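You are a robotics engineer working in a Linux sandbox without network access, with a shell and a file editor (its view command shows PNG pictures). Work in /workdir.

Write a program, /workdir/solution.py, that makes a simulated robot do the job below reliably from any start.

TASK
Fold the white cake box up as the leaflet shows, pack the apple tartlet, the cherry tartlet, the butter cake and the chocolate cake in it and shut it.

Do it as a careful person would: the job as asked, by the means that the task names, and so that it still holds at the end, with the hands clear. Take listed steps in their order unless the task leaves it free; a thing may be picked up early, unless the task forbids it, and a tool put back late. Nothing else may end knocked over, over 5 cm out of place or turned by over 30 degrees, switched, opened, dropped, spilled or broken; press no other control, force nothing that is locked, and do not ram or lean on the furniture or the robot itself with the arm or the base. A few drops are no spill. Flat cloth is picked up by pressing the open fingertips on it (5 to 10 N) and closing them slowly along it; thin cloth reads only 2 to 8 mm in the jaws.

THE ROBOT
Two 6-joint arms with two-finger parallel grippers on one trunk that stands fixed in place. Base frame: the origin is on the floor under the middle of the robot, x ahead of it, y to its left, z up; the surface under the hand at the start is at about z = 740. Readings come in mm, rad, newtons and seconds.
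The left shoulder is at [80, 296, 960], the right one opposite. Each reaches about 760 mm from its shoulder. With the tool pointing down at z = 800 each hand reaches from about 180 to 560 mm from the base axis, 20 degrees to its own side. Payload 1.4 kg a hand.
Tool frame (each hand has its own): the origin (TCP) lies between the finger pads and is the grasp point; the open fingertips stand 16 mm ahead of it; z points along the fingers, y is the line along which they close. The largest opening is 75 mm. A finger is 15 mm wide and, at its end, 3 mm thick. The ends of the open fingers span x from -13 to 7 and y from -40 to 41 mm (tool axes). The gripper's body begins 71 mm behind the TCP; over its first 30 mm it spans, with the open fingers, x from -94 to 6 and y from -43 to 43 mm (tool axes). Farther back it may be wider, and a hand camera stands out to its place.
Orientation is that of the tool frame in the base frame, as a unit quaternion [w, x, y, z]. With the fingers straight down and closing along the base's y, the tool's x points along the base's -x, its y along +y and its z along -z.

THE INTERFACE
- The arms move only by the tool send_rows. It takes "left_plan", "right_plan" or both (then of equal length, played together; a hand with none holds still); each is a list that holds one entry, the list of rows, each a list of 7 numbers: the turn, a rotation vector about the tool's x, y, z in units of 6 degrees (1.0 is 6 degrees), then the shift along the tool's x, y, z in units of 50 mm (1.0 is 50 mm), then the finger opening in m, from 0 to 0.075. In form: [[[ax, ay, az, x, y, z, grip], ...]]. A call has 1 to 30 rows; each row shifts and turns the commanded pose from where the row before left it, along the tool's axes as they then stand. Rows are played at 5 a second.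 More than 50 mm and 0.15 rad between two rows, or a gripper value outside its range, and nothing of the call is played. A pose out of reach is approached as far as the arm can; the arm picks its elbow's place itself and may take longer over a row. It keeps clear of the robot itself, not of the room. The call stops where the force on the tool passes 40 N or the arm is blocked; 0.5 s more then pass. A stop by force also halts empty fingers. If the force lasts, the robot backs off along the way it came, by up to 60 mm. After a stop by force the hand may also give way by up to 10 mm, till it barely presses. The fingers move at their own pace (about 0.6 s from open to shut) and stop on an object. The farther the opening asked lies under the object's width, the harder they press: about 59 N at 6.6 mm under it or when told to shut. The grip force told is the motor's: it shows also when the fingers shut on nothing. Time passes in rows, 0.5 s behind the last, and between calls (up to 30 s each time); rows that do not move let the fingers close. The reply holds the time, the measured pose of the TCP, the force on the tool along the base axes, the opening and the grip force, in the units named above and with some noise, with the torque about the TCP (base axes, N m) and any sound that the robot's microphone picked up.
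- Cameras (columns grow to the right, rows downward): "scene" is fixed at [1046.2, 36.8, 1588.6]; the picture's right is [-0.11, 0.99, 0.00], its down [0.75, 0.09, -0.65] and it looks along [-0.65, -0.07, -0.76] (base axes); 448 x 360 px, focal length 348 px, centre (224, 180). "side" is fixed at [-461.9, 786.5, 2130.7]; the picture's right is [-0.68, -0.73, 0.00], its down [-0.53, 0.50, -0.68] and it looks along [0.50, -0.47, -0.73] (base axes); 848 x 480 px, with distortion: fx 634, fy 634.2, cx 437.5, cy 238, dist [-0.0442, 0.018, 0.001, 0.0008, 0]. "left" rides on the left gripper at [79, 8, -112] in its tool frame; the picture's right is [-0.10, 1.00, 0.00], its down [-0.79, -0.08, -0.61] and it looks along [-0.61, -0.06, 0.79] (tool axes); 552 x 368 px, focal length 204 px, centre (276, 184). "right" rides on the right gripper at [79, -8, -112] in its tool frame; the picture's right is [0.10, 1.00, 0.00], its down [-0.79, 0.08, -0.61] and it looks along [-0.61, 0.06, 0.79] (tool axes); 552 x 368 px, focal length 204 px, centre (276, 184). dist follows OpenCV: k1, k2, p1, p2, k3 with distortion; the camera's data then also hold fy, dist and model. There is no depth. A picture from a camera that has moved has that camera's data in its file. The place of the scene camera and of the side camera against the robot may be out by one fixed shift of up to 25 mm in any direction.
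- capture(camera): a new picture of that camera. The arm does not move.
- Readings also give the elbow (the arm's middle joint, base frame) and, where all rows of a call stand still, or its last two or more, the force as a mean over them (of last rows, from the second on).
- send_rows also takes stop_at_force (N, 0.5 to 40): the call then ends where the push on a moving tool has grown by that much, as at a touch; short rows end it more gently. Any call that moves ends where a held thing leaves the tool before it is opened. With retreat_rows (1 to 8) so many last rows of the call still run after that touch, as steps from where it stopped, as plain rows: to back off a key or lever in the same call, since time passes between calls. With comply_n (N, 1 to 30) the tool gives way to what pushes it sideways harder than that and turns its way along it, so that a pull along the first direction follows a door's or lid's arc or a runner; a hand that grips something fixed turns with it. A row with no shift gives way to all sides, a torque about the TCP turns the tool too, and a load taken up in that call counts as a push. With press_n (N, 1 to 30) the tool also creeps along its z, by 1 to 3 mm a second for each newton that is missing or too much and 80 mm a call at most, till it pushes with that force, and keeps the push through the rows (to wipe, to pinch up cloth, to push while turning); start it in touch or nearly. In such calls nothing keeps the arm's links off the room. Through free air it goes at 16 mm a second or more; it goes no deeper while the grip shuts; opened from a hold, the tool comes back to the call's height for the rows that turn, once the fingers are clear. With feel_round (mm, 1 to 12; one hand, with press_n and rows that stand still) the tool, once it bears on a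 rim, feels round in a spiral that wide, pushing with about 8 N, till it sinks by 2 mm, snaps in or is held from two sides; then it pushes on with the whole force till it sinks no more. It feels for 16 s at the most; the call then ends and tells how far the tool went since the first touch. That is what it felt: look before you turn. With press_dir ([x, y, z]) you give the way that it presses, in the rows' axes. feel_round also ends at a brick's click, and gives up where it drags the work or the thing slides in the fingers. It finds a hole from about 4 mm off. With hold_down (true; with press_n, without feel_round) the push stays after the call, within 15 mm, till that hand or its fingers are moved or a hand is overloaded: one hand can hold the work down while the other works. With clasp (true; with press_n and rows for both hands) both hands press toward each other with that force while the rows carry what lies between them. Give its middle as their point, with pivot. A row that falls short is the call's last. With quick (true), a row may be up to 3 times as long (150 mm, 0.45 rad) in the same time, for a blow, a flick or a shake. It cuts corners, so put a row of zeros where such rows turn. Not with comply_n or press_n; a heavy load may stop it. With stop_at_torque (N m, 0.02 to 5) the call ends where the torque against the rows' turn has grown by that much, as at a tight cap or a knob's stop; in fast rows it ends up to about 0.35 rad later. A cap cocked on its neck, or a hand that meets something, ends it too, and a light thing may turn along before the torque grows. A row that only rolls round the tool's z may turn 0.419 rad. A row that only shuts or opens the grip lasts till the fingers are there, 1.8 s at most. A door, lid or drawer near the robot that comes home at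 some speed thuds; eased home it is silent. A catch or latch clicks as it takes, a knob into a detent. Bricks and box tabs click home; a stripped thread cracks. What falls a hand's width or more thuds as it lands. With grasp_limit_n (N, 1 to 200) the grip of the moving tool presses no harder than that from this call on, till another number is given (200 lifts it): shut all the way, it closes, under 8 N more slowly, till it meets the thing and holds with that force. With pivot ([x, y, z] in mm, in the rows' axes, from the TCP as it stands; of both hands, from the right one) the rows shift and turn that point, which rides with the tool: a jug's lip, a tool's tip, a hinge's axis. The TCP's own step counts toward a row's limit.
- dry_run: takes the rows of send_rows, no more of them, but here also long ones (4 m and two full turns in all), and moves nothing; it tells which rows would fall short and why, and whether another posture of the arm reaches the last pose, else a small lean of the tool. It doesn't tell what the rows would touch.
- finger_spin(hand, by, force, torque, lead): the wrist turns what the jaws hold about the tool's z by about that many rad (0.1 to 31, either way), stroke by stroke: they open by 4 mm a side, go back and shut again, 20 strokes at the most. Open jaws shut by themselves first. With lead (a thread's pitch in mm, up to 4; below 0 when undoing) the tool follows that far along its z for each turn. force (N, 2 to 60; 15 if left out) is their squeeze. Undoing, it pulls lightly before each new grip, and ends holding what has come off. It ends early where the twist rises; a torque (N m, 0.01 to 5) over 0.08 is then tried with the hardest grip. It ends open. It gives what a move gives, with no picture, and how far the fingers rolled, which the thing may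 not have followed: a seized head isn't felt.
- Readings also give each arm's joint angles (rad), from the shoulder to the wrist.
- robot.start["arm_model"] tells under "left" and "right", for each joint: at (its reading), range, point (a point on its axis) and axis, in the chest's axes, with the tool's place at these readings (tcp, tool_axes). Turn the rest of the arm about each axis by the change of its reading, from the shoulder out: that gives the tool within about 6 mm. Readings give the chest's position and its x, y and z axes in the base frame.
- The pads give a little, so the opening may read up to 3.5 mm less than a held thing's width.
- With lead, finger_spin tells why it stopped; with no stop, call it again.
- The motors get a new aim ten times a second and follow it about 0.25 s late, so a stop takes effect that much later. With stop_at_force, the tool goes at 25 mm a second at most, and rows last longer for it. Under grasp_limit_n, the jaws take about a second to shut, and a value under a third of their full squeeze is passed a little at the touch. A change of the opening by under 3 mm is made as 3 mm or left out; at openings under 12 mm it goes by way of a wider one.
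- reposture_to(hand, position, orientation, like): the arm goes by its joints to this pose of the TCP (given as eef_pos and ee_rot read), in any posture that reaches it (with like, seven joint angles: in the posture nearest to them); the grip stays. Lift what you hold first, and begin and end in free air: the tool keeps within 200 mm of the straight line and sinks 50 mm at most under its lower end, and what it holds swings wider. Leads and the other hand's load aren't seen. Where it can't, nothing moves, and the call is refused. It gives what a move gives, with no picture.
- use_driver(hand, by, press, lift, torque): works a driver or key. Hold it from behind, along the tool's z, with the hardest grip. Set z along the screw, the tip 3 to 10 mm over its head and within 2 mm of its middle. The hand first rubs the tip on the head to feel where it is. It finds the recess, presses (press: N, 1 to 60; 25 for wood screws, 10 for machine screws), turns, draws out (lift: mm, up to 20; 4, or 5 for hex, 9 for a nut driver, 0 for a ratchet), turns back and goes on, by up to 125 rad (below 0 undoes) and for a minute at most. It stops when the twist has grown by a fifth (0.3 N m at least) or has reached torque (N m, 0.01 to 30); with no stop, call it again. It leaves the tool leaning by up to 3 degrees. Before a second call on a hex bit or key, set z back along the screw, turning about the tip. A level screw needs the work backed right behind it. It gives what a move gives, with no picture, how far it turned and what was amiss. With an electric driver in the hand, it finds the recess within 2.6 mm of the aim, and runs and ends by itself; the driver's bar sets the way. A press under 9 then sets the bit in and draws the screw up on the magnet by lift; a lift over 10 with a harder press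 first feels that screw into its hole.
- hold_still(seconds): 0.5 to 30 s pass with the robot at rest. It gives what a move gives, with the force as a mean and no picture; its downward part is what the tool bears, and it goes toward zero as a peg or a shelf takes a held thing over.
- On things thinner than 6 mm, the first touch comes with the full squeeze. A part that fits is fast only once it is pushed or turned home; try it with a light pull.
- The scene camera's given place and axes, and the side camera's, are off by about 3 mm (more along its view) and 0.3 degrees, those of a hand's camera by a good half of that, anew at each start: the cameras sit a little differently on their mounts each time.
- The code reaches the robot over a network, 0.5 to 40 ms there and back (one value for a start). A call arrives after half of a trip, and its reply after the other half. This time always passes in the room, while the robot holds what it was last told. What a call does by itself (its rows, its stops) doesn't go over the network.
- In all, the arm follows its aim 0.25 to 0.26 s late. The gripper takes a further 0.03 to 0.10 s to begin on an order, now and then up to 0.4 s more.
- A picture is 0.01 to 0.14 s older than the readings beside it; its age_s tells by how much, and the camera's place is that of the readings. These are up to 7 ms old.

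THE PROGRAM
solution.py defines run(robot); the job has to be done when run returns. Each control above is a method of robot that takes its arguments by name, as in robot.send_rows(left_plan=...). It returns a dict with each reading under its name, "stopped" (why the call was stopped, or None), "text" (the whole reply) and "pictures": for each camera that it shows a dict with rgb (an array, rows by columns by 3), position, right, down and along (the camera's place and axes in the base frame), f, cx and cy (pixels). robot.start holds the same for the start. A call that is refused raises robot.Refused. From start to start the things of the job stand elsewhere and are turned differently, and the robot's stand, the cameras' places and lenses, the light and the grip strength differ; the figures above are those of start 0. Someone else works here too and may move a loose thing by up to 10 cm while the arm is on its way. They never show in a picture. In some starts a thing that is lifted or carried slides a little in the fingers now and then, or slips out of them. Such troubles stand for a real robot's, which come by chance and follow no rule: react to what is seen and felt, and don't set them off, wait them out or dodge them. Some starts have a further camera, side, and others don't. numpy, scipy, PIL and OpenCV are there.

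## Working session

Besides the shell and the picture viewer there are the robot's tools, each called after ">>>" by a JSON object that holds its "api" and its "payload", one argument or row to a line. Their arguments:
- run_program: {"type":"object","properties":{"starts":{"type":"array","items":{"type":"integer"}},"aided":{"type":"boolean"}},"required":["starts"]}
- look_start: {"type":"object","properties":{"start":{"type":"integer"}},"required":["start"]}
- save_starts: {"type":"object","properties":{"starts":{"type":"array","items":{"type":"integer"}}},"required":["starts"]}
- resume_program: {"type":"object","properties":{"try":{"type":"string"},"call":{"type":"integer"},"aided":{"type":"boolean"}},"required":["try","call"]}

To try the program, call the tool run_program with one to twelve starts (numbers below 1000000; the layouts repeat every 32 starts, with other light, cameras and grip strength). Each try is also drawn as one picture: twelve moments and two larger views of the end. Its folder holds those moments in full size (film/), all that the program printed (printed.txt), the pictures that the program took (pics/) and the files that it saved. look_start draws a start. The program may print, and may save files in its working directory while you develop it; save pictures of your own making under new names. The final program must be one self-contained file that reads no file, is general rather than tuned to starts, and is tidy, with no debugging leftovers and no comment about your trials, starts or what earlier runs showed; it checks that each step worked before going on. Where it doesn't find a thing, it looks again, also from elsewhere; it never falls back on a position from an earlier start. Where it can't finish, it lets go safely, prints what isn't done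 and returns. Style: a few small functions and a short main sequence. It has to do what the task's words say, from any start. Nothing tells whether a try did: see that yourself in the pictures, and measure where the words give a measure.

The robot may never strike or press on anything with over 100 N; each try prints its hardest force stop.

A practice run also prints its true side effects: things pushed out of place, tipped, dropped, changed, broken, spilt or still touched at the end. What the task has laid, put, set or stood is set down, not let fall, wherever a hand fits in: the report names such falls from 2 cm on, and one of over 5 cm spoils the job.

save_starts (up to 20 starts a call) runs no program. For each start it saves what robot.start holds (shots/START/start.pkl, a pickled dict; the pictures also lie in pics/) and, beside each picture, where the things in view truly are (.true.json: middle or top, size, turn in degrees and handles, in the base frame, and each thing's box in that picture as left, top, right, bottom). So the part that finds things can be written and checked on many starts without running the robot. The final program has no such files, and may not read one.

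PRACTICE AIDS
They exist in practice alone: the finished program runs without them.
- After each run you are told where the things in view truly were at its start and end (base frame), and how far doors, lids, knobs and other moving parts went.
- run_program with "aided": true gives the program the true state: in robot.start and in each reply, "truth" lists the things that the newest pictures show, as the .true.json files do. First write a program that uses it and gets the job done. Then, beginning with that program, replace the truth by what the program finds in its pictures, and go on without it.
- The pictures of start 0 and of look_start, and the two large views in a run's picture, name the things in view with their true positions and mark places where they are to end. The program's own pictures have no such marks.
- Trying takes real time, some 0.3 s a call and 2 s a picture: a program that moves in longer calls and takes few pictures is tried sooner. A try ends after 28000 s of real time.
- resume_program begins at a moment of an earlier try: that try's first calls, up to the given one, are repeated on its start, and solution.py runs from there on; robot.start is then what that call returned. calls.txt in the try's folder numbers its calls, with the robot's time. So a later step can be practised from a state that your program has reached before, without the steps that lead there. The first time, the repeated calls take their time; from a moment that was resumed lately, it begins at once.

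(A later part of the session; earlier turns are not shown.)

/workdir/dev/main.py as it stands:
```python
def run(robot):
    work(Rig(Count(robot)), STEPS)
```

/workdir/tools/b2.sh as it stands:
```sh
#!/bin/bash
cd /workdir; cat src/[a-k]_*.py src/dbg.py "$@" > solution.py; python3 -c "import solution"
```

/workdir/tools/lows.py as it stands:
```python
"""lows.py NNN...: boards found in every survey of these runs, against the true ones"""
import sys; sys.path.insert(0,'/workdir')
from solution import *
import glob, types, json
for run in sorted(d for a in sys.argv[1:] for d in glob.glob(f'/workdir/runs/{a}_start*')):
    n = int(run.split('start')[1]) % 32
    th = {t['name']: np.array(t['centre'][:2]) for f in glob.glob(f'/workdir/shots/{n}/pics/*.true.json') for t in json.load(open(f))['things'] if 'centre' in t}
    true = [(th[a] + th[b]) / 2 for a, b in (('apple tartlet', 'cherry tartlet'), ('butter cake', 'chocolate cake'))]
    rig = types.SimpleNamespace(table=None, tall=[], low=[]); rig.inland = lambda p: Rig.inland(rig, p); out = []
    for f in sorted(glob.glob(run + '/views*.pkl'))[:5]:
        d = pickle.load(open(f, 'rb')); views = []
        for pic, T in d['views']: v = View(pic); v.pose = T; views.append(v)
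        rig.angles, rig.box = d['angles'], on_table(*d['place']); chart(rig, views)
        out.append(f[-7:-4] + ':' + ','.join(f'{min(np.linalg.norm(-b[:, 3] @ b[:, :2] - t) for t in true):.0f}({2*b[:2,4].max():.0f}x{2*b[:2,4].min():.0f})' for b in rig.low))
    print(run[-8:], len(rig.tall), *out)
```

```bash
cd /workdir && cat src/h_fold.py src/i_pack.py
```

```text
# For sides and wings: the points of the edge to take, where to hold for prying and for bending, and places that suit.
FLAPS = {'side': ([(134, y) for y in (0, 30, -30, 55, -55)], [(103, y) for y in (0, -35, 35)],
                  list(itertools.product((-15, -40), (0, -45, 45))), [(400, 0, -90)]),
         'wing': ([(121.5, y) for y in (190, 176, 210)], [(99, 190), (99, 165)],
                  list(itertools.product((-15, -45), (135, 170, 205))), [(345, 0, -90)])}


CHILDREN = {side: [name for name in PANELS if PANELS[name][0] == side] for side in SIDES}


def rubbing(rig, panel, states, roll):
    """Ways for the inner face of one finger to take a point of a panel's edge along through the states."""
    hand, kind = panel.split()
    width, out = 45, np.cross(Z, PANELS[panel][2])
    frames = [panel_poses(np.eye(4), {**rig.angles, **angles})[panel] for angles in states]
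    picks = np.unique(np.linspace(0, len(states) - 1, 2 + len(states) // 15).astype(int))
    scenes = {k: rig.scene([panel] if roll > 10 else PANELS, **states[k]) for k in picks}
    finger = unit(Z + np.tan(np.radians(roll)) * out)
    along = np.array([F[:3, :3] @ out for F in frames])
    past = np.cross(finger, along) @ PANELS[panel][2]
    inward, pushes = -np.where(past[:, None] > 0, along, finger), 5 * np.cross(PANELS[panel][2], along) if roll > 10 else -7 * along
    for (cost, (x, y)), lean, flip in itertools.product(enumerate(FLAPS[kind][0]), (0, -15, 15, -30, 30, -42, 42), (1, -1)):
        R = facing(np.tan(np.radians(roll)) * Z - out, -Z, lean, flip)
        arc = np.array([apply(F, [SIGN[hand] * x, y, -SKIN]) for F in frames])
        first = min((arc[0, 2] - 5 * abs(R[2, 0])) / finger[2], 12)
        overlap = np.interp(np.maximum.accumulate(past), (0, 0.4), (first, 12 - 5 * abs(R[2, 0])))
        tips = arc + overlap[:, None] * inward
        foot, *path = (tool_at(tip, R, TIP - flip * width / 2 * Y) for tip in [[*(tips[0] + 13 * out)[:2], 5 * abs(R[2, 0])], *tips])
        stations = [(pose(14 * out + 30 * Z) @ path[0], 0, NO_PUSH), (foot, 0, -5 * Z)] + [(path[k], k, pushes[k]) for k in scenes]
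        for arm in rig.arms * (rig.inland(apply(rig.box, tips[0] + 13 * out)) > 0):
            yield arm, abs(lean) / 4 + cost, [(rig.box @ T, width, scenes[k], rig.box[:3, :3] @ push) for T, k, push in stations], foot, path, out, along


def engage(rig, option, force, down):
    """Feel for the table beside the panel's edge, and bring the fingertip against the edge. Returns its path, set to the table's height as felt."""
    arm, _, stations, foot, path, out, _ = option
    rig.travel(arm, *stations[0][:2])
    rig.look(arm)
    steer(rig, arm, [(pose(up * Z) @ foot, -press * Z) for up, press in ((18, 0), (9, 0), (4, 0), (1, 1), (0, 3), (0, 5), (0, 5))])
    felt = apply(arm.true(), TIP)[2] - apply(arm.true(arm.aim), TIP)[2]; log('   felt', felt)
    path = [pose(felt * Z) @ T for T in path]
    steer(rig, arm, [(pose(off * out) @ path[0], -inward * out - down * Z) for off, inward in (
        (12, 0), (11, 0), (7, 1), (3, 1.5), *((0, inward) for inward in np.linspace(1.5, force, 4)))]); peek(rig, 'edge', arm)
    return path


def pry(rig, panel):
    """Hold a panel down and tip the rest of the blank up by the opposite edge, so that the panel stays a little raised."""
    hand, kind = panel.split()
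    s, other, (_, spots, _, wishes) = SIGN[hand], f'{OPPOSITE[hand]} {kind}', FLAPS[kind]
    states = [{'roll': -s * by, panel: by} for by in np.r_[0:6:0.75, 6:43:2]]
    option = held_down(rig, 'pry up the ' + panel, lambda: rubbing(rig, other, states, 8), [(s * x, y) for x, y in spots], 26, wishes, states, Y)
    arm, *_, out, along = option
    path = engage(rig, option, 7, 3)
    steer(rig, arm, list(zip(path, 1.2 * np.cross(PANELS[panel][2], -along) - 7 * along))); peek(rig, 'top', arm)
    down = path[:12:-1]
    steer(rig, arm, [(T, -press * out) for T, press in zip(down, np.linspace(6, 2, len(down)))]
          + [(pose(off * out + up * Z) @ path[12], NO_PUSH) for off, up in ((0, -2), (4, -2), (10, -2), (20, -2), (20, 10))])
    let_go(rig); peek(rig, 'pried', arm)
    rig.expect({panel: 5, other: rig.angles.get(other, 0)}, 5)
    inspect(rig, panel)


def bend(rig, panel):
    """Push a raised panel over with a fingertip, well past upright, and let its crease set there."""
    hand, kind = panel.split()
    (_, _, spots, wishes), now, top, force = FLAPS[kind], rig.angles[panel], 156, 4.3
    bends = np.r_[np.arange(now, 40, 2.5), np.arange(top, max(40, now), -4)[::-1]]
    option = held_down(rig, 'bend the ' + panel, lambda: rubbing(rig, panel, [{panel: a} for a in bends], 25), [(SIGN[hand] * x, y) for x, y in spots], 26, wishes, crease=Y)
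    arm, *_, out, along = option
    normal = np.cross(PANELS[panel][2], along)
    ways = normal * np.interp(bends, (65, 90), (1, 1.33))[:, None] - along * np.interp(bends, (9, 65), (1.5, 0))[:, None]
    taut = np.interp(bends, (now, 1 + abs(now) / KEEPS), (np.interp(now, (15, 40), (1, 0.2)), 1))
    path = engage(rig, option, np.interp(now, (10, 30, 50), (5.5, 2.5, 1)), np.interp(now, (8, 14), (2, 0)))
    cuts = np.unique(np.r_[0, np.searchsorted(bends, (60, 90, 115, 133)), len(bends)])
    for start, end in zip(cuts, cuts[1:]):
        # At the end a side's ears come up against the flat walls. That takes more force, but too much would bend them outward.
        jammed = kind == 'side' and end == len(bends)
        force = 6.4 if jammed else force
        for k in (start, end - 1, end - 1):
            steer(rig, arm, list(zip(path[k:end], force * (taut[:, None] * ways)[k:end])))
            lag = arm.lag(rig.box[:3, :3] @ normal[end - 1]); log('   at', bends[end - 1], 'force', force, 'lag', lag)
            force = max(force + 0.6 * lag, 4.3 if bends[end - 1] < 110 else 3.8)
            if lag < 1.5 or jammed:
                break
    peek(rig, f'bent {force:.1f}', arm)
    rig.wait(6)
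    rest = KEEPS * top
    back = np.flatnonzero(bends > rest - 8)[::-2]
    steer(rig, arm, [(path[k], force * ways[k] * max(0, bends[k] - rest) / (top - rest)) for k in back]
          + [(pose(off * out + up * Z) @ path[back[-1]], NO_PUSH) for off, up in ((6, 4), (12, 15), (15, 30), (15, 45))])
    let_go(rig); peek(rig, 'set', arm)
    rig.expect({panel: 85 if kind == 'side' else rest, **dict.fromkeys(CHILDREN.get(panel, ()), -6)}, 8)
    inspect(rig, panel, *CHILDREN.get(panel, ()))


def tuck(rig, ear):
    """Pinch an ear and twist it in, well past square, and let its crease set there."""
    side, s = PANELS[ear][0], SIGN[ear.split()[0]]
    upright = min(rig.angles[side], 90)
    spots = list(itertools.product((0, -60 * s), (-150, -100, -45, 0, 45, 100, 150, 200)))
    now, leans = {**rig.angles, side: min(rig.angles[side], 86)}, [a + b for a in (-90, 90) for b in (0, -10, 10, -20, 20, -30, 30)]
    ways = lambda: ((arm, cost + (156 - top) / 2, *rest) for top in (156, 151, 105)[:2 + (now[ear] < -5)] for ahead in (10, 30, 50)
                    for arm, cost, *rest in pinching(rig, ear, [(112, 102), (109, 115)], leans, sweep({**now, ear: now[ear] + ahead}, {ear: top})))
    grasp = held_down(rig, 'fold the ' + ear, ways, spots, 14, [(390, 0, -105), (340, 0, -10)])
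    arm, first, top = grasp[0], grasp[5][0][ear], grasp[5][-1][ear]
    pinch(rig, grasp)
    follow(rig, grasp, {ear: top}); peek(rig, 'bent', arm)
    rig.wait(6)
    follow(rig, grasp, {ear: max(KEEPS * top, first)})
    release(rig, arm, STRADDLE + max(0, first - KEEPS * top))
    let_go(rig); peek(rig, 'folded', arm)
    rig.expect({ear: KEEPS * top, side: upright}, 2)
    rig.look(arm, (2, 1))


def tip_forward(rig, front):
    """Hold the front wall down and tip the box up by a side, so that the wall stays raised."""
    states = sweep({**rig.angles, front: 0}, {'pitch': 46, front: 46})
    ways = lambda: (way for hand in SIGN for way in pinching(rig, hand + ' side', [(110, 20), (110, 45), (110, 58)], range(-50, 51, 10), states, states[0]))
    grasp = held_down(rig, 'tip the box forward', ways, list(itertools.product((0, -35, 35, -68, 68), (-108,))), 20, [(480, 0, -70), (420, 0, -50), (400, 0, -25)], states)
    arm = grasp[0]
    rig.expect({front: 0}, 2)
    pinch(rig, grasp)
    follow(rig, grasp, {'pitch': 46, front: 46}, push=3 * Z); peek(rig, 'tipped', arm)
    rig.wait(4)
    follow(rig, grasp, {'pitch': 27, front: 27}, push=Z)
    let_go(rig)
    follow(rig, grasp, {'pitch': 0})
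    release(rig, arm); peek(rig, 'down', arm)
    rig.expect({front: 18}, 8)
    inspect(rig, front)


CHAIN = 'front', 'top', 'inner'


def rolling(state, x, R, flip):
    """The back of one finger behind the inner wall's edge, while the other opens to come down outside: pose, push, opening."""
    F, total = panel_poses(np.eye(4), state)['inner'], sum(state.values())
    roll, width = turn(X, np.interp(state['front'], (45, 90), (6, 0))), np.interp(total, (110, 145), (12, 48))
    finger = roll @ unit([0, 0.21, 1])
    inward = F[:3, 1] if np.cross(finger, F[:3, 1])[0] > 0 else -finger
    tip = apply(F, [x, -174.5 if x else -171.5, -SKIN]) + ((17 if x else 14) - 5 * abs(R[2, 0])) * inward
    force = np.interp(total, (45, 103, 115, 190, 195), (2.6, 2.2, 4.6, 5.4, 7))
    return tool_at(tip, roll @ R, TIP + flip * (width / 2 + 2) * Y), force * (F[:3, 2] + np.interp(total, (55, 85), (1, 0)) * F[:3, 1]), width


def straddling(state, x, R, flip):
    """For a wall that has been rolled over before, one finger behind it and the other tilted up to come down on the inner wall: pose, push, opening."""
    tip, width, tilt = apply(panel_poses(np.eye(4), state)['front'], [x, -113, -SKIN]), state['width'], state['tilt']
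    return tool_at(tip, turn(X, tilt) @ R, TIP - flip * width / 2 * Y), 4 * Y - np.interp(tilt, (0, 25), (8, 0)) * Z, width


def closing(rig):
    """Ways to take the front wall over the ears, and then to stand astride it on the floor."""
    now = {name: rig.angles.get(name, 0) for name in CHAIN}
    bent = lambda *least: {name: max(now[name], a) for name, a in zip(CHAIN, least)}
    if now['top'] + now['inner'] < 68:
        hand, states = rolling, sweep(now, bent(min(now['front'] + 18, 90), 7, 6), bent(90, 7, 6), bent(90, 90, 10), bent(90, 90, 25), step=3.5)
    else:
        hand, states = straddling, sweep({**now, 'tilt': 40, 'width': 75}, bent(90), {'width': 52}, {**bent(90, 90, 25), 'tilt': 0, 'width': 40}, step=3.5)
    scenes = {k: rig.scene(('floor', *CHAIN), **states[k]) for k in np.linspace(0, len(states) - 1, 7).astype(int)}
    for x, lean, flip in itertools.product((0, 45, -45), (0, -15, 15, -30, 30), (1, -1)):
        R = facing(Y, -Z, lean, flip)
        rows = [(T, min(1, k / 5) * push, width) for k, state in enumerate(states) for T, push, width in [hand(state, x, R, flip)]]
        home = tool_at([x, -70.5, 3.5 + 5 * abs(R[2, 0])], R)
        stations = [(pose([0, -14, up]) @ rows[0][0], 0) for up in (42, 0)] + [(rows[k][0], k) for k in scenes] + [(home, len(rows) - 1)]
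        for arm in rig.arms:
            yield arm, abs(lean) / 4, [(rig.box @ T, rows[k][2], scenes[k], rig.box[:3, :3] @ rows[k][1]) for T, k in stations], rows, home


def roll_over(rig):
    """Push the front wall up and the inner wall over the ears. Returns the arm, and its pose for standing astride them."""
    spots = list(itertools.product((-40, -20, 0, 20, 40), (20, 42)))
    arm, _, stations, rows, home = held_down(rig, 'roll the front wall over', lambda: closing(rig), spots, 17, [(400, -30, -35), (400, 0, -25)], crease=X)
    rig.travel(arm, *stations[0][:2])
    rig.look(arm); peek(rig, 'behind', arm)
    steer(rig, arm, [(pose([0, y, z]) @ rows[0][0], *rows[0][1:]) for y, z in ((-14, 27), (-14, 12), (-14, 0), (-10, 0), (-5, 0))] + rows); peek(rig, 'rolled', arm)
    rig.expect(dict(zip(CHAIN, (55, 50, 30))), 8)
    return arm, home


def squeeze(rig, arm, home):
    """Slide one finger down the inner wall to the floor, and shut both fingers on the double wall."""
    height = lambda T: (inv(rig.box) @ T - home)[2, 3]
    top = height(arm.true(arm.aim))
    for force in (9, 14, 18):
        steer(rig, arm, [(pose([0, 13, up]) @ home, [0, 2, -force], 36) for up in (top, top, *np.linspace(top, 0, 12))] + [(pose(13 * Y) @ home, [0, 2, 6 - force], 36)]); peek(rig, 'down', arm)
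        if height(arm.true()) < 40:
            steer(rig, arm, [(pose(max(w - 10, 0) / 2 * Y) @ home, [0, 2, -1], w) for w in (32, 28, 24, 20, 16, 12, 8, 4, 0, 0, 0)]); peek(rig, 'squeezed', arm)
        if 5 < arm.width < 11:
            let_go(rig)
            return rig.expect(dict.fromkeys(CHAIN, 90), 1)
        top = np.clip(height(arm.true()), 0, 35)
    raise Trouble('the inner wall does not go down')


def seat(rig, arm, home):
    """Grip the double wall lightly and push down, so that one finger drags the inner wall along, till both tabs have clicked."""
    force = min(24, arm.strength(arm.aim, -Z))
    for up in (8, 8, 12, 8, 12, 8):
        T = pose(up * Z) @ home
        if rig.clicks < 2:
            steer(rig, arm, [(T, NO_PUSH, 13)] * 3, grasp_limit_n=200)
            steer(rig, arm, [(T, -part * force * Z, 0) for part in (0, 0, 0, 0, 0, 0, 0.2, 0.4, 0.6, 0.8, 0.9, 1, 1, 1, 0.7, 0.4, 0.2, 0, 0)], grasp_limit_n=12); peek(rig, 'seated', arm)
    steer(rig, arm, [(pose(up * Z) @ home, NO_PUSH, w) for up, w in ((8, 13), (8, 18), (10, 24), (25, 24), (40, 24), (55, 24), (68, 24))], grasp_limit_n=200); peek(rig, f'standing {rig.clicks}', arm)


def locking(rig):
    """Ways to set the shut fingertips crosswise on the front wall."""
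    scene = rig.scene(DOUBLE)
    for arm, x, lean, flip in itertools.product(rig.arms, (0, 35, -35), range(-30, 31, 10), (1, -1)):
        T = tool_at([x, -68, 50], turn(Y, lean) @ facing(X, -Z, 0, flip))
        force = min(30, arm.strength(arm.joints(rig.box @ T), -Z))
        yield arm, abs(lean) / 3 + abs(x) / 10 + 30 - force, [(rig.box @ pose(up * Z) @ T, 0, scene) for up in (40, 0)], T, force


def lock(rig):
    """Press on top of the front wall, so that its tabs go right home."""
    arm, _, stations, T, force = arrange(rig, 'press the tabs home', lambda least: first(rig.ranked(locking(rig), least=least)), [(400, -30, -45)])
    rig.make_room(rig.other(arm))
    rig.travel(arm, *stations[0][:2])
    rig.look(arm)
    steer(rig, arm, [(pose(up * Z) @ T, NO_PUSH) for up in (30, 20, 12, 6, 2)] + [(T, -part * force * Z) for part in (0.1, 0.25, 0.45, 0.65, 0.85, 1)]); peek(rig, 'pressed', arm)
    rig.wait(3)
    steer(rig, arm, [(pose(up * Z) @ T, -part * force * Z) for up, part in ((0, 0.6), (0, 0.3), (0, 0), (15, 0), (40, 0))]); peek(rig, f'locked {rig.clicks}', arm)
    rig.look(arm, (2, 1))


def close_front(rig, tabs):
    """Make the front wall double, with both its tabs clicked into their slots."""
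    if rig.clicks < 2:
        arm, home = roll_over(rig)
        squeeze(rig, arm, home)
        seat(rig, arm, home)
        if rig.clicks < 2:
            survey(rig, CHAIN)
            if sum(rig.angles[name] for name in CHAIN) < 245:
                raise Trouble('the front wall has sprung open')
        else:
            rig.look(arm, (4, 2))
    rig.expect(dict.fromkeys(CHAIN, 90), 1)
    lock(rig)
    rig.angles[tabs] = rig.clicks


def braced(rig, holds, state):
    """The holds, checked also against where the other hand takes the box."""
    scene = rig.scene(DOUBLE, **state)
    return [(arm, cost, stations + [(*stations[2][:2], scene)], *rest) for arm, cost, stations, *rest in holds]


def fold_flap(rig, flap):
    """One hand tips the box by its front wall so that the other can take the flap by one end, stand the lid up with it, and fold it.
    The wings give way to the fingers then."""
    tipped = {**rig.angles, 'pitch': 26}
    states = sweep(tipped, {'pitch': 0, 'back': 50}, {'back': 90}, {'back': 55}, {flap: 114, **dict.fromkeys(WINGS, 125)})
    ways = lambda: (way for s in (1, -1) for way in pinching(rig, flap, [(-s * 56, 285)], s * np.arange(40, 111, 10), states, tipped, 60))
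    holds = lambda _: braced(rig, pinching(rig, 'front', [(x, 95, 3.5) for x in (0, 55, -55)], range(-45, 46, 15), sweep(rig.angles, tipped)), {'back': 90, 'lid': 10})
    grasp, hold = arrange(rig, 'fold the flap', lambda least: best_pair(rig, ways(), holds, least), [(390, 0, -75), (400, 0, -45), (400, 0, -15)], states)
    arm = grasp[0]
    rig.make_room(arm)
    pinch(rig, hold)
    follow(rig, hold, {'pitch': 28}, push=-1.5 * Z); peek(rig, 'tipped', hold[0])
    carried(rig, hold); log('   carried', rig.place, rig.angles['pitch'])
    pinch(rig, grasp, look=False)
    follow(rig, grasp, {'pitch': 0, 'back': 50}, {'back': 92}, push=2, helper=hold); peek(rig, 'upright', arm)
    rig.wait(6)
    follow(rig, grasp, {'back': 55}, helper=hold)
    follow(rig, grasp, {flap: 114}, push=-1.2); peek(rig, 'bent', arm)
    rig.wait(4)
    follow(rig, grasp, {flap: 65})
    release(rig, arm); peek(rig, 'free', arm)
    carried(rig, hold)
    release(rig, hold[0])
    rig.expect({'back': 40}, 8)
    survey(rig, ['back', flap])


BERTHS = [(-35, 31, 21), (35, 31, 21), (-35, -28, 21), (35, -28, 21)]
CAKE = np.array([(17 * np.cos(a), 17 * np.sin(a), -9) for a in np.radians(range(0, 360, 60))])


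def packed(rig):
    """The tops of the cakes that are in the box, in its frame, and of those still to be set. Till all are in, one that is off its berth has to move first."""
    tops = np.array(spot_cakes(rig))
    local = apply(inv(rig.box), tops)
    inside = np.all(np.abs(local[:, :2]) < (78, 62), 1)
    done = inside if inside.all() else cdist(local, BERTHS).min(1) < 16
    return list(local[done]), [*tops[inside & ~done], *tops[~inside]]


def cake_blocks(tops):
    return [block(on_table(*top[:2], yaw), (-24, -14, 0), (24, 14, top[2] - TABLE)) for top in tops for yaw in (0, 60, 120)]


def gripping(arm, top, lean, width, scene, press=0):
    """Ways for the fingers to stand on either side of a cake, leaned that much about the line along which they close."""
    for yaw in range(-105, 106, 15):
        T = tool_at(top - (15 - lean / 12) * Z, arm.leaning(top, lean, yaw, yaw), TIP + (lean / 4.5 - 5) * X)
        yield arm, abs(yaw) / 40, [(pose(up * Z) @ T, width, scene, -press * (up == 0) * Z) for up in (TABLE + 78 - top[2], 25, 0)], top


def packing(rig, inside, outside, least):
    """For each cake outside: what stands round it, the way to take it, and the way to set it in the box with the same lean."""
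    inside, scene, boards, plans = [apply(rig.box, top) for top in inside], rig.scene(['floor']), rig.low, []
    for k, top in enumerate(outside):
        rig.low, ways = cake_blocks(inside + outside[k + 1:]), []
        berths = [berth for berth in apply(rig.box, BERTHS) if all(np.linalg.norm((berth - other)[:2]) > 42 for other in inside)]
        for arm, lean in itertools.product(rig.arms, (0, 10, 20, 28, 35, 42)):
            for score, take in rig.ranked(gripping(arm, top, lean, 75, scene, 10))[:1]:
                sets = ((arm, cost + n / 2, *rest) for n, berth in enumerate(berths) for _, cost, *rest in gripping(arm, berth, lean, 60, scene))
                ways += [(min(score, 12) + 2 * other - lean / 10, take, put) for other, put in rig.ranked(sets, least=least)[:1]]
        if ways:
            plans.append((rig.low, *max(ways, key=lambda way: way[0])[1:]))
            inside.append(plans[-1][2][3])
    rig.low = boards
    return len(plans) == len(outside) and plans


def cake_near(view, top):
    seen = min((seen for *_, seen in view.cakes(top)), key=lambda seen: np.linalg.norm(seen - top), default=top + 99); log('  cake off', seen - top)
    if np.linalg.norm(seen - top) > 28:
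        raise Trouble('a cake is not where it was')
    return seen


def take(rig, option):
    """Come over a cake, look where it is, feel how high it stands, grip it lightly and lift it."""
    arm, _, ((above, *_), _, (T, *_)), top = option
    rig.make_room(rig.other(arm))
    rig.travel(arm, above, 75)
    rig.go(arm, pose(32 * Z) @ T, step=10)
    view = rig.snap(arm); note_cake(rig, view, top)
    seen, presses = cake_near(view, top), np.r_[np.zeros(9), 2, 4, 6, 7, 7]
    rig.move(arm, [pose(seen - top + up * Z) @ T for up in (32, 32, 32, 26, 20, 14, 9, 5, 1, -2, -3, -3, -3, -3)], push=np.outer(presses, -Z))
    fingers = arm.balls(arm.q, arm.width)[0]
    seen = cake_near(view, np.r_[seen[:2], np.min(fingers[:, 2] - fingers[:, 3]) + CAKE_HEIGHT]); log('  felt top', seen[2] - top[2])
    T = pose(seen - top + Z) @ T
    rig.move(arm, [pose(up * Z) @ T for up in (0, 2, 4, 2, 0, 0)]); peek(rig, 'round', arm)
    rig.move(arm, [T] * 4, 42, grasp_limit_n=4); peek(rig, 'gripped', arm)
    if rig.reply[arm.name + '_grip_force'] < 1.3 or arm.width > 58:
        raise Trouble('missed a cake')
    arm.load, arm.source = np.c_[apply(inv(T), seen + CAKE), np.full(len(CAKE), 9)], T
    rig.go(arm, pose((seen - top) * (1, 1, 0)) @ above, step=8); peek(rig, 'lifted', arm)


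def carry(rig, arm, T):
    """Take a cake straight across if that way is free."""
    way = arm.joints(np.array(line(arm.true(arm.aim), T, 20)))
    if rig.margin(arm, way, arm.width, rig.scene(), rig.body(rig.other(arm))).min() > 0:
        rig.go(arm, T, step=20)
    else:
        rig.travel(arm, T)


def set_down(rig, arm, T):
    rig.move(arm, [pose(up * Z) @ T for up in (54, 47, 40, 33, 26, 19, 12, 7, 3, 1, 0, -1)]); peek(rig, 'set', arm)
    arm.load = NO_LOAD
    rig.move(arm, [T] * 3 + line(T, pose(60 * Z) @ T, 8), 60, grasp_limit_n=200); peek(rig, 'left', arm)


def pack(rig, _):
    """Set each cake that is still outside on a free part of the box's floor, and count them again."""
    inside, outside = packed(rig)
    plans = arrange(rig, 'pack the cakes', lambda least: packing(rig, inside, outside, least), [(390, 0, -75), (400, 0, -15)])
    box, boards = rig.box, rig.low
    for rig.low, grasp, (arm, _, stations, berth) in plans:
        log('plan pack', arm.name, grasp[3].round(), apply(inv(box), berth).round(), 'lean', np.degrees(np.arccos(-stations[0][0][2, 2])))
        take(rig, grasp)
        carry(rig, arm, rig.box @ inv(box) @ stations[0][0])
        rig.look(arm); peek(rig, 'over', arm)
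        set_down(rig, arm, rig.box @ inv(box) @ stations[-1][0]); log('   cakes', true_cakes(rig))
    rig.low = boards
    rig.angles['cakes'] = len(packed(rig)[0])
```

```bash
cd /workdir && cat src/j_shut.py src/dbg.py
```

```text
LID = 'back', 'lid', 'flap', 'right wing', 'left wing', 'right back ear', 'left back ear'
BEAK = turn(X, 45) @ np.c_[Y, X, -Z]
CUP, POKE = 50, 26  # How far from their creases the lid and the flap are pushed.
FED = {'back': 87, 'lid': 66, 'flap': 102}, {'lid': 83}


def cupping(state, lean, flip, spare=0):
    """The open hand with one fingertip on the lid and, once that is well over, the other behind the back wall: pose, opening, lever."""
    F = panel_poses(np.eye(4), state)['lid']
    over, angle = np.interp(state['back'] + state['lid'], (95, 130), (0, 1)), np.radians(max(state['lid'], 55))
    lever, span = 118 + over * (CUP - 118), (CUP * np.sin(angle) + 2, CUP * np.cos(angle) + 15)
    R = turn(X, -np.degrees(np.arctan2(span[1], span[0] + over * spare))) @ facing(Y, -Z, lean, flip)
    width = min(np.hypot(*span) + spare, 75)
    return tool_at(apply(F, [0, 120.7 + lever, -SKIN - 5 * abs(R[2, 0])]), R, TIP - flip * width / 2 * Y), width, lever


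def shutting(rig, lids, flaps):
    """Ways to bring the lid over and down."""
    states = lids + flaps[::3]
    scenes = {k: rig.scene(LID, **states[k]) for k in np.linspace(0, len(states) - 1, 8).astype(int)}
    for arm, lean, flip in itertools.product(rig.arms, (0, -12, 12, -24, 24), (1, -1)):
        stations = [(*cupping(states[k], lean, flip, 28 * (k < len(lids)))[:2], scenes[k]) for k in scenes]
        stations = [(pose([0, 30, up]) @ stations[0][0], *stations[0][1:]) for up in (45, 0)] + stations
        yield arm, abs(lean) / 3, [(rig.box @ T, *rest) for T, *rest in stations], (lean, flip)


def poking(state, rest):
    """The shut fingers, set steeper than they rest, with their foremost corner against the flap."""
    F = panel_poses(np.eye(4), state)['flap']
    return tool_at(apply(F, [0, 259 + POKE, -SKIN]), rest[:3, :3] @ turn(Y, -20), [6, 0, 16])


def tucking(rig, lids, flaps):
    """Ways for the shut fingers to lie on the front wall while the lid comes over, and then to push the flap in."""
    scenes = [rig.scene(DOUBLE, **state) for state in lids[::5]]
    for arm, swivel in itertools.product(rig.arms, (0, 10, -10, 20, -20)):
        T = tool_at([0, -70.5, 48], turn(Z, swivel) @ BEAK, [-10, 0, 10])
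        stations = [(pose([0, -20, 40]) @ T, scenes[0])] + [(pose(6 * Z) @ T, scene) for scene in scenes]
        stations += [(pose([0, -20, 45]) @ poking(flaps[0], T), scenes[-1])]
        stations += [(poking(state, T), rig.scene(('lid', 'flap', *DOUBLE), **state)) for state in flaps[::5]]
        yield arm, abs(swivel) / 4, [(rig.box @ T, 0, scene) for T, scene in stations], T


def bring_over(rig, arm, style, lids):
    """Push the back wall up and the lid over, with as much force as the fingertip turns out to need, and set the other behind the wall."""
    start, more = cupping(lids[0], *style, 28)[0], 0
    steer(rig, arm, [(pose([0, y, z]) @ start, NO_PUSH, 75) for y, z in ((30, 30), (30, 15), (30, 0), (20, 0), (10, 0))])
    for part in [*np.array_split(lids, 4), lids[-1:]]:
        rows = []
        for state in part:
            T, width, lever = cupping(state, *style, 28)
            normal = panel_poses(np.eye(4), state)['lid'][:3, 2]
            moment = 200 * min(1, 0.2 + (state['back'] + state['lid'] - lids[0]['back'] - lids[0]['lid']) / 40)
            rows.append((T, (moment / (lever + 47 * (state['back'] < 90)) + more) * normal, width))
        steer(rig, arm, rows)
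        more = np.clip(more + 0.6 * arm.lag(rig.box[:3, :3] @ normal), -2, 3); log('   more', more)
    peek(rig, 'over', arm)
    steer(rig, arm, [(T, rows[-1][1], width) for T, width, _ in (cupping(state, *style, spare) for spare in (20, 13, 8, 4, 0, 0))])
    rig.angles = state; peek(rig, 'cupped', arm)


def rim_height(rig, arm):
    """Look how the lid stands, and tell how high its front edge is."""
    if not rig.search(arm, ['lid', 'flap'], []):
        raise Trouble('the lid is not to be seen')
    return apply(panel_poses(np.eye(4), rig.angles)['lid'], 259 * Y)[2]


def feed_in(rig, arm, style, helper, rest):
    """One hand pushes the flap in while the other lowers the lid, till the flap is behind the front wall."""
    sent = rig.angles['lid']
    rig.travel(helper, rig.box @ pose([0, -20, 45]) @ poking(rig.angles, rest))
    rim_height(rig, helper)
    seen, B, more = rig.angles, rig.box[:3, :3], np.zeros(3)
    ahead, states = np.clip(sent - seen['lid'], -6, 6), sweep(seen, *FED, step=3)
    steer(rig, helper, [(pose([0, -by, 2.5 * by]) @ poking(seen, rest), NO_PUSH) for by in (14, 10, 7, 4, 2)]); peek(rig, 'touch', helper)

    def rows(state, fade=1, off=0):
        frames = panel_poses(np.eye(4), state)
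        poke = 175 / POKE * (state['flap'] - seen['flap']) / (max(105, seen['flap'] / KEEPS) - seen['flap']) * frames['flap'][:3, 2] + more
        push = np.interp(state['flap'] + state['lid'], (0, 156, 174), (2, 2, 5.5)) * frames['lid'][:3, 2]
        T, width, _ = cupping({'back': 90, 'lid': state['back'] + state['lid'] - 90 + ahead}, *style)
        return ((rig.box @ T, width, B @ [0, min(push[1], -0.7 * fade * poke[1]), push[2]]),
                (rig.box @ pose([0, -off, 0]) @ poking(state, rest), 0, fade * B @ poke))

    def play(steps):
        rig.together({hand: tuple(zip(*column)) for hand, column in zip((arm, helper), zip(*steps))})

    for n, part in enumerate(np.array_split(states, 7) + [states[-1:] * 2] * 4):
        play([rows(state) for state in part])
        rig.angles = part[-1]; peek(rig, f'flap {more}', helper)
        if n >= 6 and rim_height(rig, helper) < 79:
            break
        more += [0, *(0.5 * helper.lag(B @ way) for way in (Y, Z))] if n < 6 else [0, 0.7, -0.7]
    else:
        raise Trouble('the flap does not go in')
    play([rows(states[-1], fade, off) for fade, off in ((0.6, 0), (0.3, 2), (0, 5), (0, 12), (0, 20), (0, 30))]); peek(rig, 'out', helper)


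def shut(rig, _):
    """Bring the lid over while the box is held by its front wall, feed the flap in and press the lid home."""
    lids = sweep({'lid': 0, **rig.angles}, {'back': 90, 'lid': max(8, rig.angles.get('lid', 0))}, {'lid': 58}, step=4)
    flaps = sweep(lids[-1], *FED, step=3)
    plan = lambda least: best_pair(rig, shutting(rig, lids, flaps), lambda _: tucking(rig, lids, flaps), least)
    (arm, _, stations, style), (helper, _, posts, rest) = arrange(rig, 'shut the lid', plan, [(390, 0, 0), (460, 0, 0)])
    rig.make_room(arm)
    rig.travel(helper, *posts[0][:2])
    rig.look(helper)
    steer(rig, helper, [(pose(up * Z) @ rest, NO_PUSH) for up in (30, 20, 12, 6, 2)] + [(rest, -force * Z) for force in (2, 5, 8, 10)]); peek(rig, 'holding', helper)
    rig.travel(arm, *stations[0][:2])
    bring_over(rig, arm, style, lids)
    steer(rig, helper, [(rest, -5 * Z)] + [(pose([0, y, z]) @ rest, NO_PUSH) for y, z in ((0, 0), (0, 5), (-15, 8), (-30, 8), (-45, 8))])
    feed_in(rig, arm, style, helper, rest)
    T = pose([0, 16, 2]) @ rest
    rig.go(helper, rig.box @ pose([0, -45, 45]) @ T)
    steer(rig, helper, [(pose([0, y, z]) @ T, -force * Z) for y, z, force in (
        (-20, 45, 0), (0, 45, 0), (0, 35, 0), (0, 26, 1), (0, 18, 3), (0, 10, 4), (0, 4, 5), (0, 0, 7), (0, 0, 12))]); peek(rig, 'home', helper)
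    rig.go(arm, backed(arm.true(arm.aim), 50), 75)
    rig.wait(8)
    steer(rig, helper, [(pose(z * Z) @ T, -force * Z) for z, force in ((0, 8), (0, 4), (0, 0), (5, 0), (15, 0), (30, 0), (50, 0))]); peek(rig, 'shut', helper)
    rig.angles.update(back=88, lid=93, flap=86)
    survey(rig, LID[:3])
import pickle
np.set_printoptions(precision=1, suppress=True, linewidth=190)
def log(*a):
    print(*[round(float(v), 1) if isinstance(v, (float, np.floating)) else v for v in a], file=open('log.txt', 'a'))
NAMES = {'front wall': 'front', 'wall top': 'top', 'inner wall': 'inner', 'back wall': 'back', 'lid flap': 'flap', 'right lid wing': 'right wing', 'left lid wing': 'left wing'}
def true_angles(tr):
    return {NAMES.get(t['name'][15:], t['name'][15:]): t['now'] for t in tr or [] if 'now' in t}
def true_box(tr):
    for t in tr or []:
        if t['name'] == 'white cake box': return np.array([*t['centre'], t['yaw'], t['tilt']])
def short(k): return ''.join(w[0] for w in k.split()) + ('' if ' ' in k else k[1:3])
def brief(a):
    return ' '.join(short(k) + f'={v:.1f}' for k, v in sorted(a.items()) if abs(v) > 1.6)
def record(rig, view, C, S, free, fit):
    n = rig.robot.calls
    pickle.dump(dict(pic=view.pic, C=C, S=S, free=free, angles=dict(rig.angles), truth=rig.truth, place=rig.place.copy(), pose=view.pose), open(f'look{n:03d}.pkl', 'wb'))
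    ta = true_angles(rig.truth)
    log(f'  look{n}', *getattr(view, 'stats', ()), *((fit[0], ' '.join(f"{short(k)}:{fit[2][k]:.0f}~{fit[3][k]:.0f}/{ta.get(k, 0):.0f}" for k in free if free[k] > 2.4 or abs(fit[2][k] - ta.get(k, fit[2][k])) > 4), 'BELIED' * int(view.belies(nudge(C, fit[0]), fit[2]))) if fit else ['none']))
def truth_now(rig, cam):
    rig.truth = rig.robot.capture(camera=cam).get('truth')
def peek(rig, tag, arm, cam=None):
    truth_now(rig, cam or arm.name); B = inv(rig.box)
    a, c = apply(B @ arm.true(), TIP), apply(B @ arm.true(arm.aim), TIP)
    log(f' {rig.robot.calls}', tag, 'off', a - c, np.degrees(rotvec((B @ arm.true())[:3, :3] @ (B @ arm.true(arm.aim))[:3, :3].T)), 'F', B[:3, :3] @ arm.force, 'w', arm.width, rig.reply[arm.name + '_grip_force'], 'oF', B[:3, :3] @ rig.other(arm).force,
        '|', true_box(rig.truth), brief(true_angles(rig.truth)), *rig.robot.heard); rig.robot.heard.clear()
def save(rig, name):
    d = {k: v for k, v in rig.__dict__.items() if k not in ('robot', 'reply', 'view', 'last', 'eyes')}
    d['arms'] = [a.__dict__ for a in rig.arms]; d['holder'] = rig.holder and rig.holder.name
    d['calls'] = rig.robot.calls
    pickle.dump(d, open(name + '.pkl', 'wb'))
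    log('SAVED', name, 'at call', rig.robot.calls)
class Count:
    def __init__(self, robot, n=0):
        self.r, self.calls, self.start, self.Refused = robot, n, robot.start, robot.Refused
        self.heard = []
    def __getattr__(self, k):
        def f(**kw):
            self.calls += 1
            r = getattr(self.r, k)(**kw)
            self.heard += [f'{key}={v}' for key, v in r.items() if not key.startswith(('left', 'right', 'chest')) and key not in ('t', 'text', 'pictures', 'truth', 'stops so far', 'stopped') and v and not key.startswith('stopped')]
            return r
        return f
def load(robot, f):
    d = pickle.load(open('/workdir/runs/' + f + '.pkl', 'rb'))
    rig = Rig.__new__(Rig)
    rig.__dict__.update(d)
    rig.robot = robot and Count(robot, d['calls'])
    rig.arms = []
    for a in d['arms']:
        arm = Arm.__new__(Arm); arm.load = NO_LOAD; arm.__dict__.update(a); rig.arms.append(arm)
    rig.holder = {a.name: a for a in rig.arms}.get(d['holder'])
    rig.__dict__.setdefault('tall', []); rig.__dict__.setdefault('low', list(d.get('things', {}).values())); rig.__dict__.setdefault('table', None)
    for k, v in dict(doubt={}, tries=0, lost=False).items(): rig.__dict__.setdefault(k, v)
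    start = pickle.load(open('/workdir/shots/0/start.pkl', 'rb')); rig.eyes = {}
    for arm in rig.arms:
        arm.__dict__.setdefault('beyond', arm.aim); rig.eyes[arm] = rig.view(Arm(start, arm.name), start)
    rig.reply = robot and robot.start; rig.__dict__.setdefault('force', 0)
    return rig
def true_things(rig, start):
    import json, glob
    th = {t['name']: t for f in glob.glob(f'/workdir/shots/{start % 32}/pics/*.true.json') for t in json.load(open(f))['things']}
    rig.place = np.array([*th['white cake box']['centre'][:2], th['white cake box']['yaw']])
    for pair in (('apple tartlet', 'cherry tartlet'), ('butter cake', 'chocolate cake')):
        a, b = (np.array(th[n]['centre'][:2]) for n in pair)
        rig.low.append(block(on_table(*(a + b) / 2, np.degrees(np.arctan2(*(b - a)[::-1]))), (-88, -48, 0), (88, 48, 28)))
def cheat(rig, cam='scene'):
    truth_now(rig, cam); a = true_angles(rig.truth); rig.angles.update(a); log('  cheat', true_box(rig.truth), brief(a))

def begin(robot):
    """A rig placed by the true positions of the layout that the start's truth matches."""
    import json, glob
    rig = Rig(Count(robot))
    tb = true_box(robot.start['truth'])
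    def dist(n):
        for f in glob.glob(f'/workdir/shots/{n}/pics/*.true.json'):
            b = true_box(json.load(open(f))['things'])
            if b is not None: return np.abs(b - tb).sum()
    rig.layout = min(range(32), key=dist)
    true_things(rig, rig.layout)
    return rig
def why(rig, option, others=()):
    arm, out = option[0], {}
    for i, (T, width, scene, *_) in enumerate(option[2]):
        q = arm.joints(T); fingers, hand, links, hull = arm.balls(q, width, T); body = np.r_[hand, links]; things = [*STAND, *rig.tall, *rig.low]
        sl = np.degrees(np.r_[np.minimum(q - arm.range[:, 0], arm.range[:, 1] - q), q[2] - 0.45])
        parts = {f'J{sl.argmin() + 1}': 2.5 * sl.min(), 'body-things': room(body, [TOP, *things]) - 5, 'body-box': room(body, scene[0]) - 5, 'fing-things': room(fingers, things) - 3, 'fing-box': 4 * room(fingers, scene[1]),
                 'fing-table': 4 * (min(fingers[:, 2] - fingers[:, 3]) - TABLE + 7), 'self': apart(body[:len(HAND)], body[len(HAND) + 4:]) + 10, 'stand': room(hull, STAND) - 10}
        if len(others): parts.update({'other': apart(hull, others) - 15})
        for k, v in parts.items():
            if v < out.get(k, (20,))[0]: out[k] = round(v), i
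    return out
def whynot(rig, options, others=(), n=6):
    rows = [(o, why(rig, o, others)) for o in options]
    rows.sort(key=lambda r: -min([v[0] for v in r[1].values()], default=20))
    for o, w in rows[:n]: print(o[0].name, round(o[1], 1), w)
    return [r[0] for r in rows]
def note_views(rig, views):
    pickle.dump(dict(views=[(v.pic, v.pose) for v in views], place=rig.place, angles=rig.angles), open(f'views{rig.robot.calls:03d}.pkl', 'wb'))
    log('survey', rig.place, true_box(rig.truth), 'low', len(rig.low), 'tall', len(rig.tall))
def true_cakes(rig):
    B = inv(on_table(*true_box(rig.truth)[[0, 1, 3]])) if true_box(rig.truth) is not None else np.eye(4)
    return [(t['name'][:4], apply(B, t['centre']).round(), t.get('tilt')) for t in rig.truth or [] if t['name'].endswith(('tartlet', 'cake'))]
def note_cake(rig, view, top):
    pickle.dump(dict(pic=view.pic, pose=view.pose, truth=rig.truth, top=top), open(f'cake{rig.robot.calls:03d}.pkl', 'wb'))

def harmless(f):
    def g(*a, **k):
        try: return f(*a, **k)
        except Exception as e: log('DEBUG ERROR', f.__name__, repr(e))
    return g
record, peek, save, note_views, true_cakes, note_cake = map(harmless, (record, peek, save, note_views, true_cakes, note_cake))
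```

```bash
cd /workdir && cp -r src dev/src_ctx15a && tools/b2.sh dev/main.py && timeout 500 python3 tools/lows.py 058 2>&1 | tail -30
```

```text
start416 4 023:18(146x90),13(181x91) 071:11(183x103),14(180x102) 287:10(178x101),15(181x99) 302:9(180x102),14(180x100) 315:10(176x101),14(180x100)
start453 4 023:8(174x73),12(171x95) 150:18(185x107),10(184x103) 207:16(185x106),9(184x104) 510:17(183x110),7(189x109) 589:19(184x109),20(192x121)
start494 2 029:12(139x99),6(171x79) 296:15(185x104),13(177x102) 319:16(188x106),13(176x102) 344:15(185x105),13(177x102) 367:16(186x105),12(177x102)
start527 8 023:8(183x94),4(178x98) 107:5(184x106),5(182x106) 173:4(185x104),3(180x103) 549:5(187x107),9(182x106) 634:5(187x107),9(186x110)
start562 8 024:6(161x94),17(164x96) 137:5(178x101),18(173x97) 463:4(178x102),12(178x96) 630:4(178x101),11(177x96)
start596 3 024:6(179x94),22(140x104) 289:10(186x106),2(182x103) 437:609(106x78),389(185x121),7(186x106),4(181x103) 604:10(183x104),3(182x104)
start629 2 026:10(152x95),5(175x103) 422:400(111x97),8(175x101),10(152x95) 464:8(176x101),400(111x97),10(152x95) 518:398(105x74),9(172x102),10(152x95) 565:9(174x104),398(105x74),10(152x95)
start663 5 023:11(169x100),4(158x95),413(253x130) 119:19(185x102),9(177x101),428(220x109) 138:18(186x104),7(175x101) 157:18(186x102),10(174x101),432(196x104) 285:18(186x101),11(174x101),442(176x108)
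start696 2 024:8(178x86),10(160x97) 369:8(184x105),11(182x98) 479:544(90x66),342(196x121),9(187x107),13(179x96) 652:8(185x104),13(183x96)
start729 4 024:3(177x97),4(183x100) 469:5(184x106),4(183x100) 621:7(182x107),4(181x100)
start764 2 023:13(160x102),14(179x58) 449:222(130x79),31(190x106),18(176x102) 630:31(193x102),18(177x104)
start799 4 026:8(168x96),6(161x95) 486:377(63x53),3(187x103),11(182x100) 659:4(183x100),12(184x100)
```

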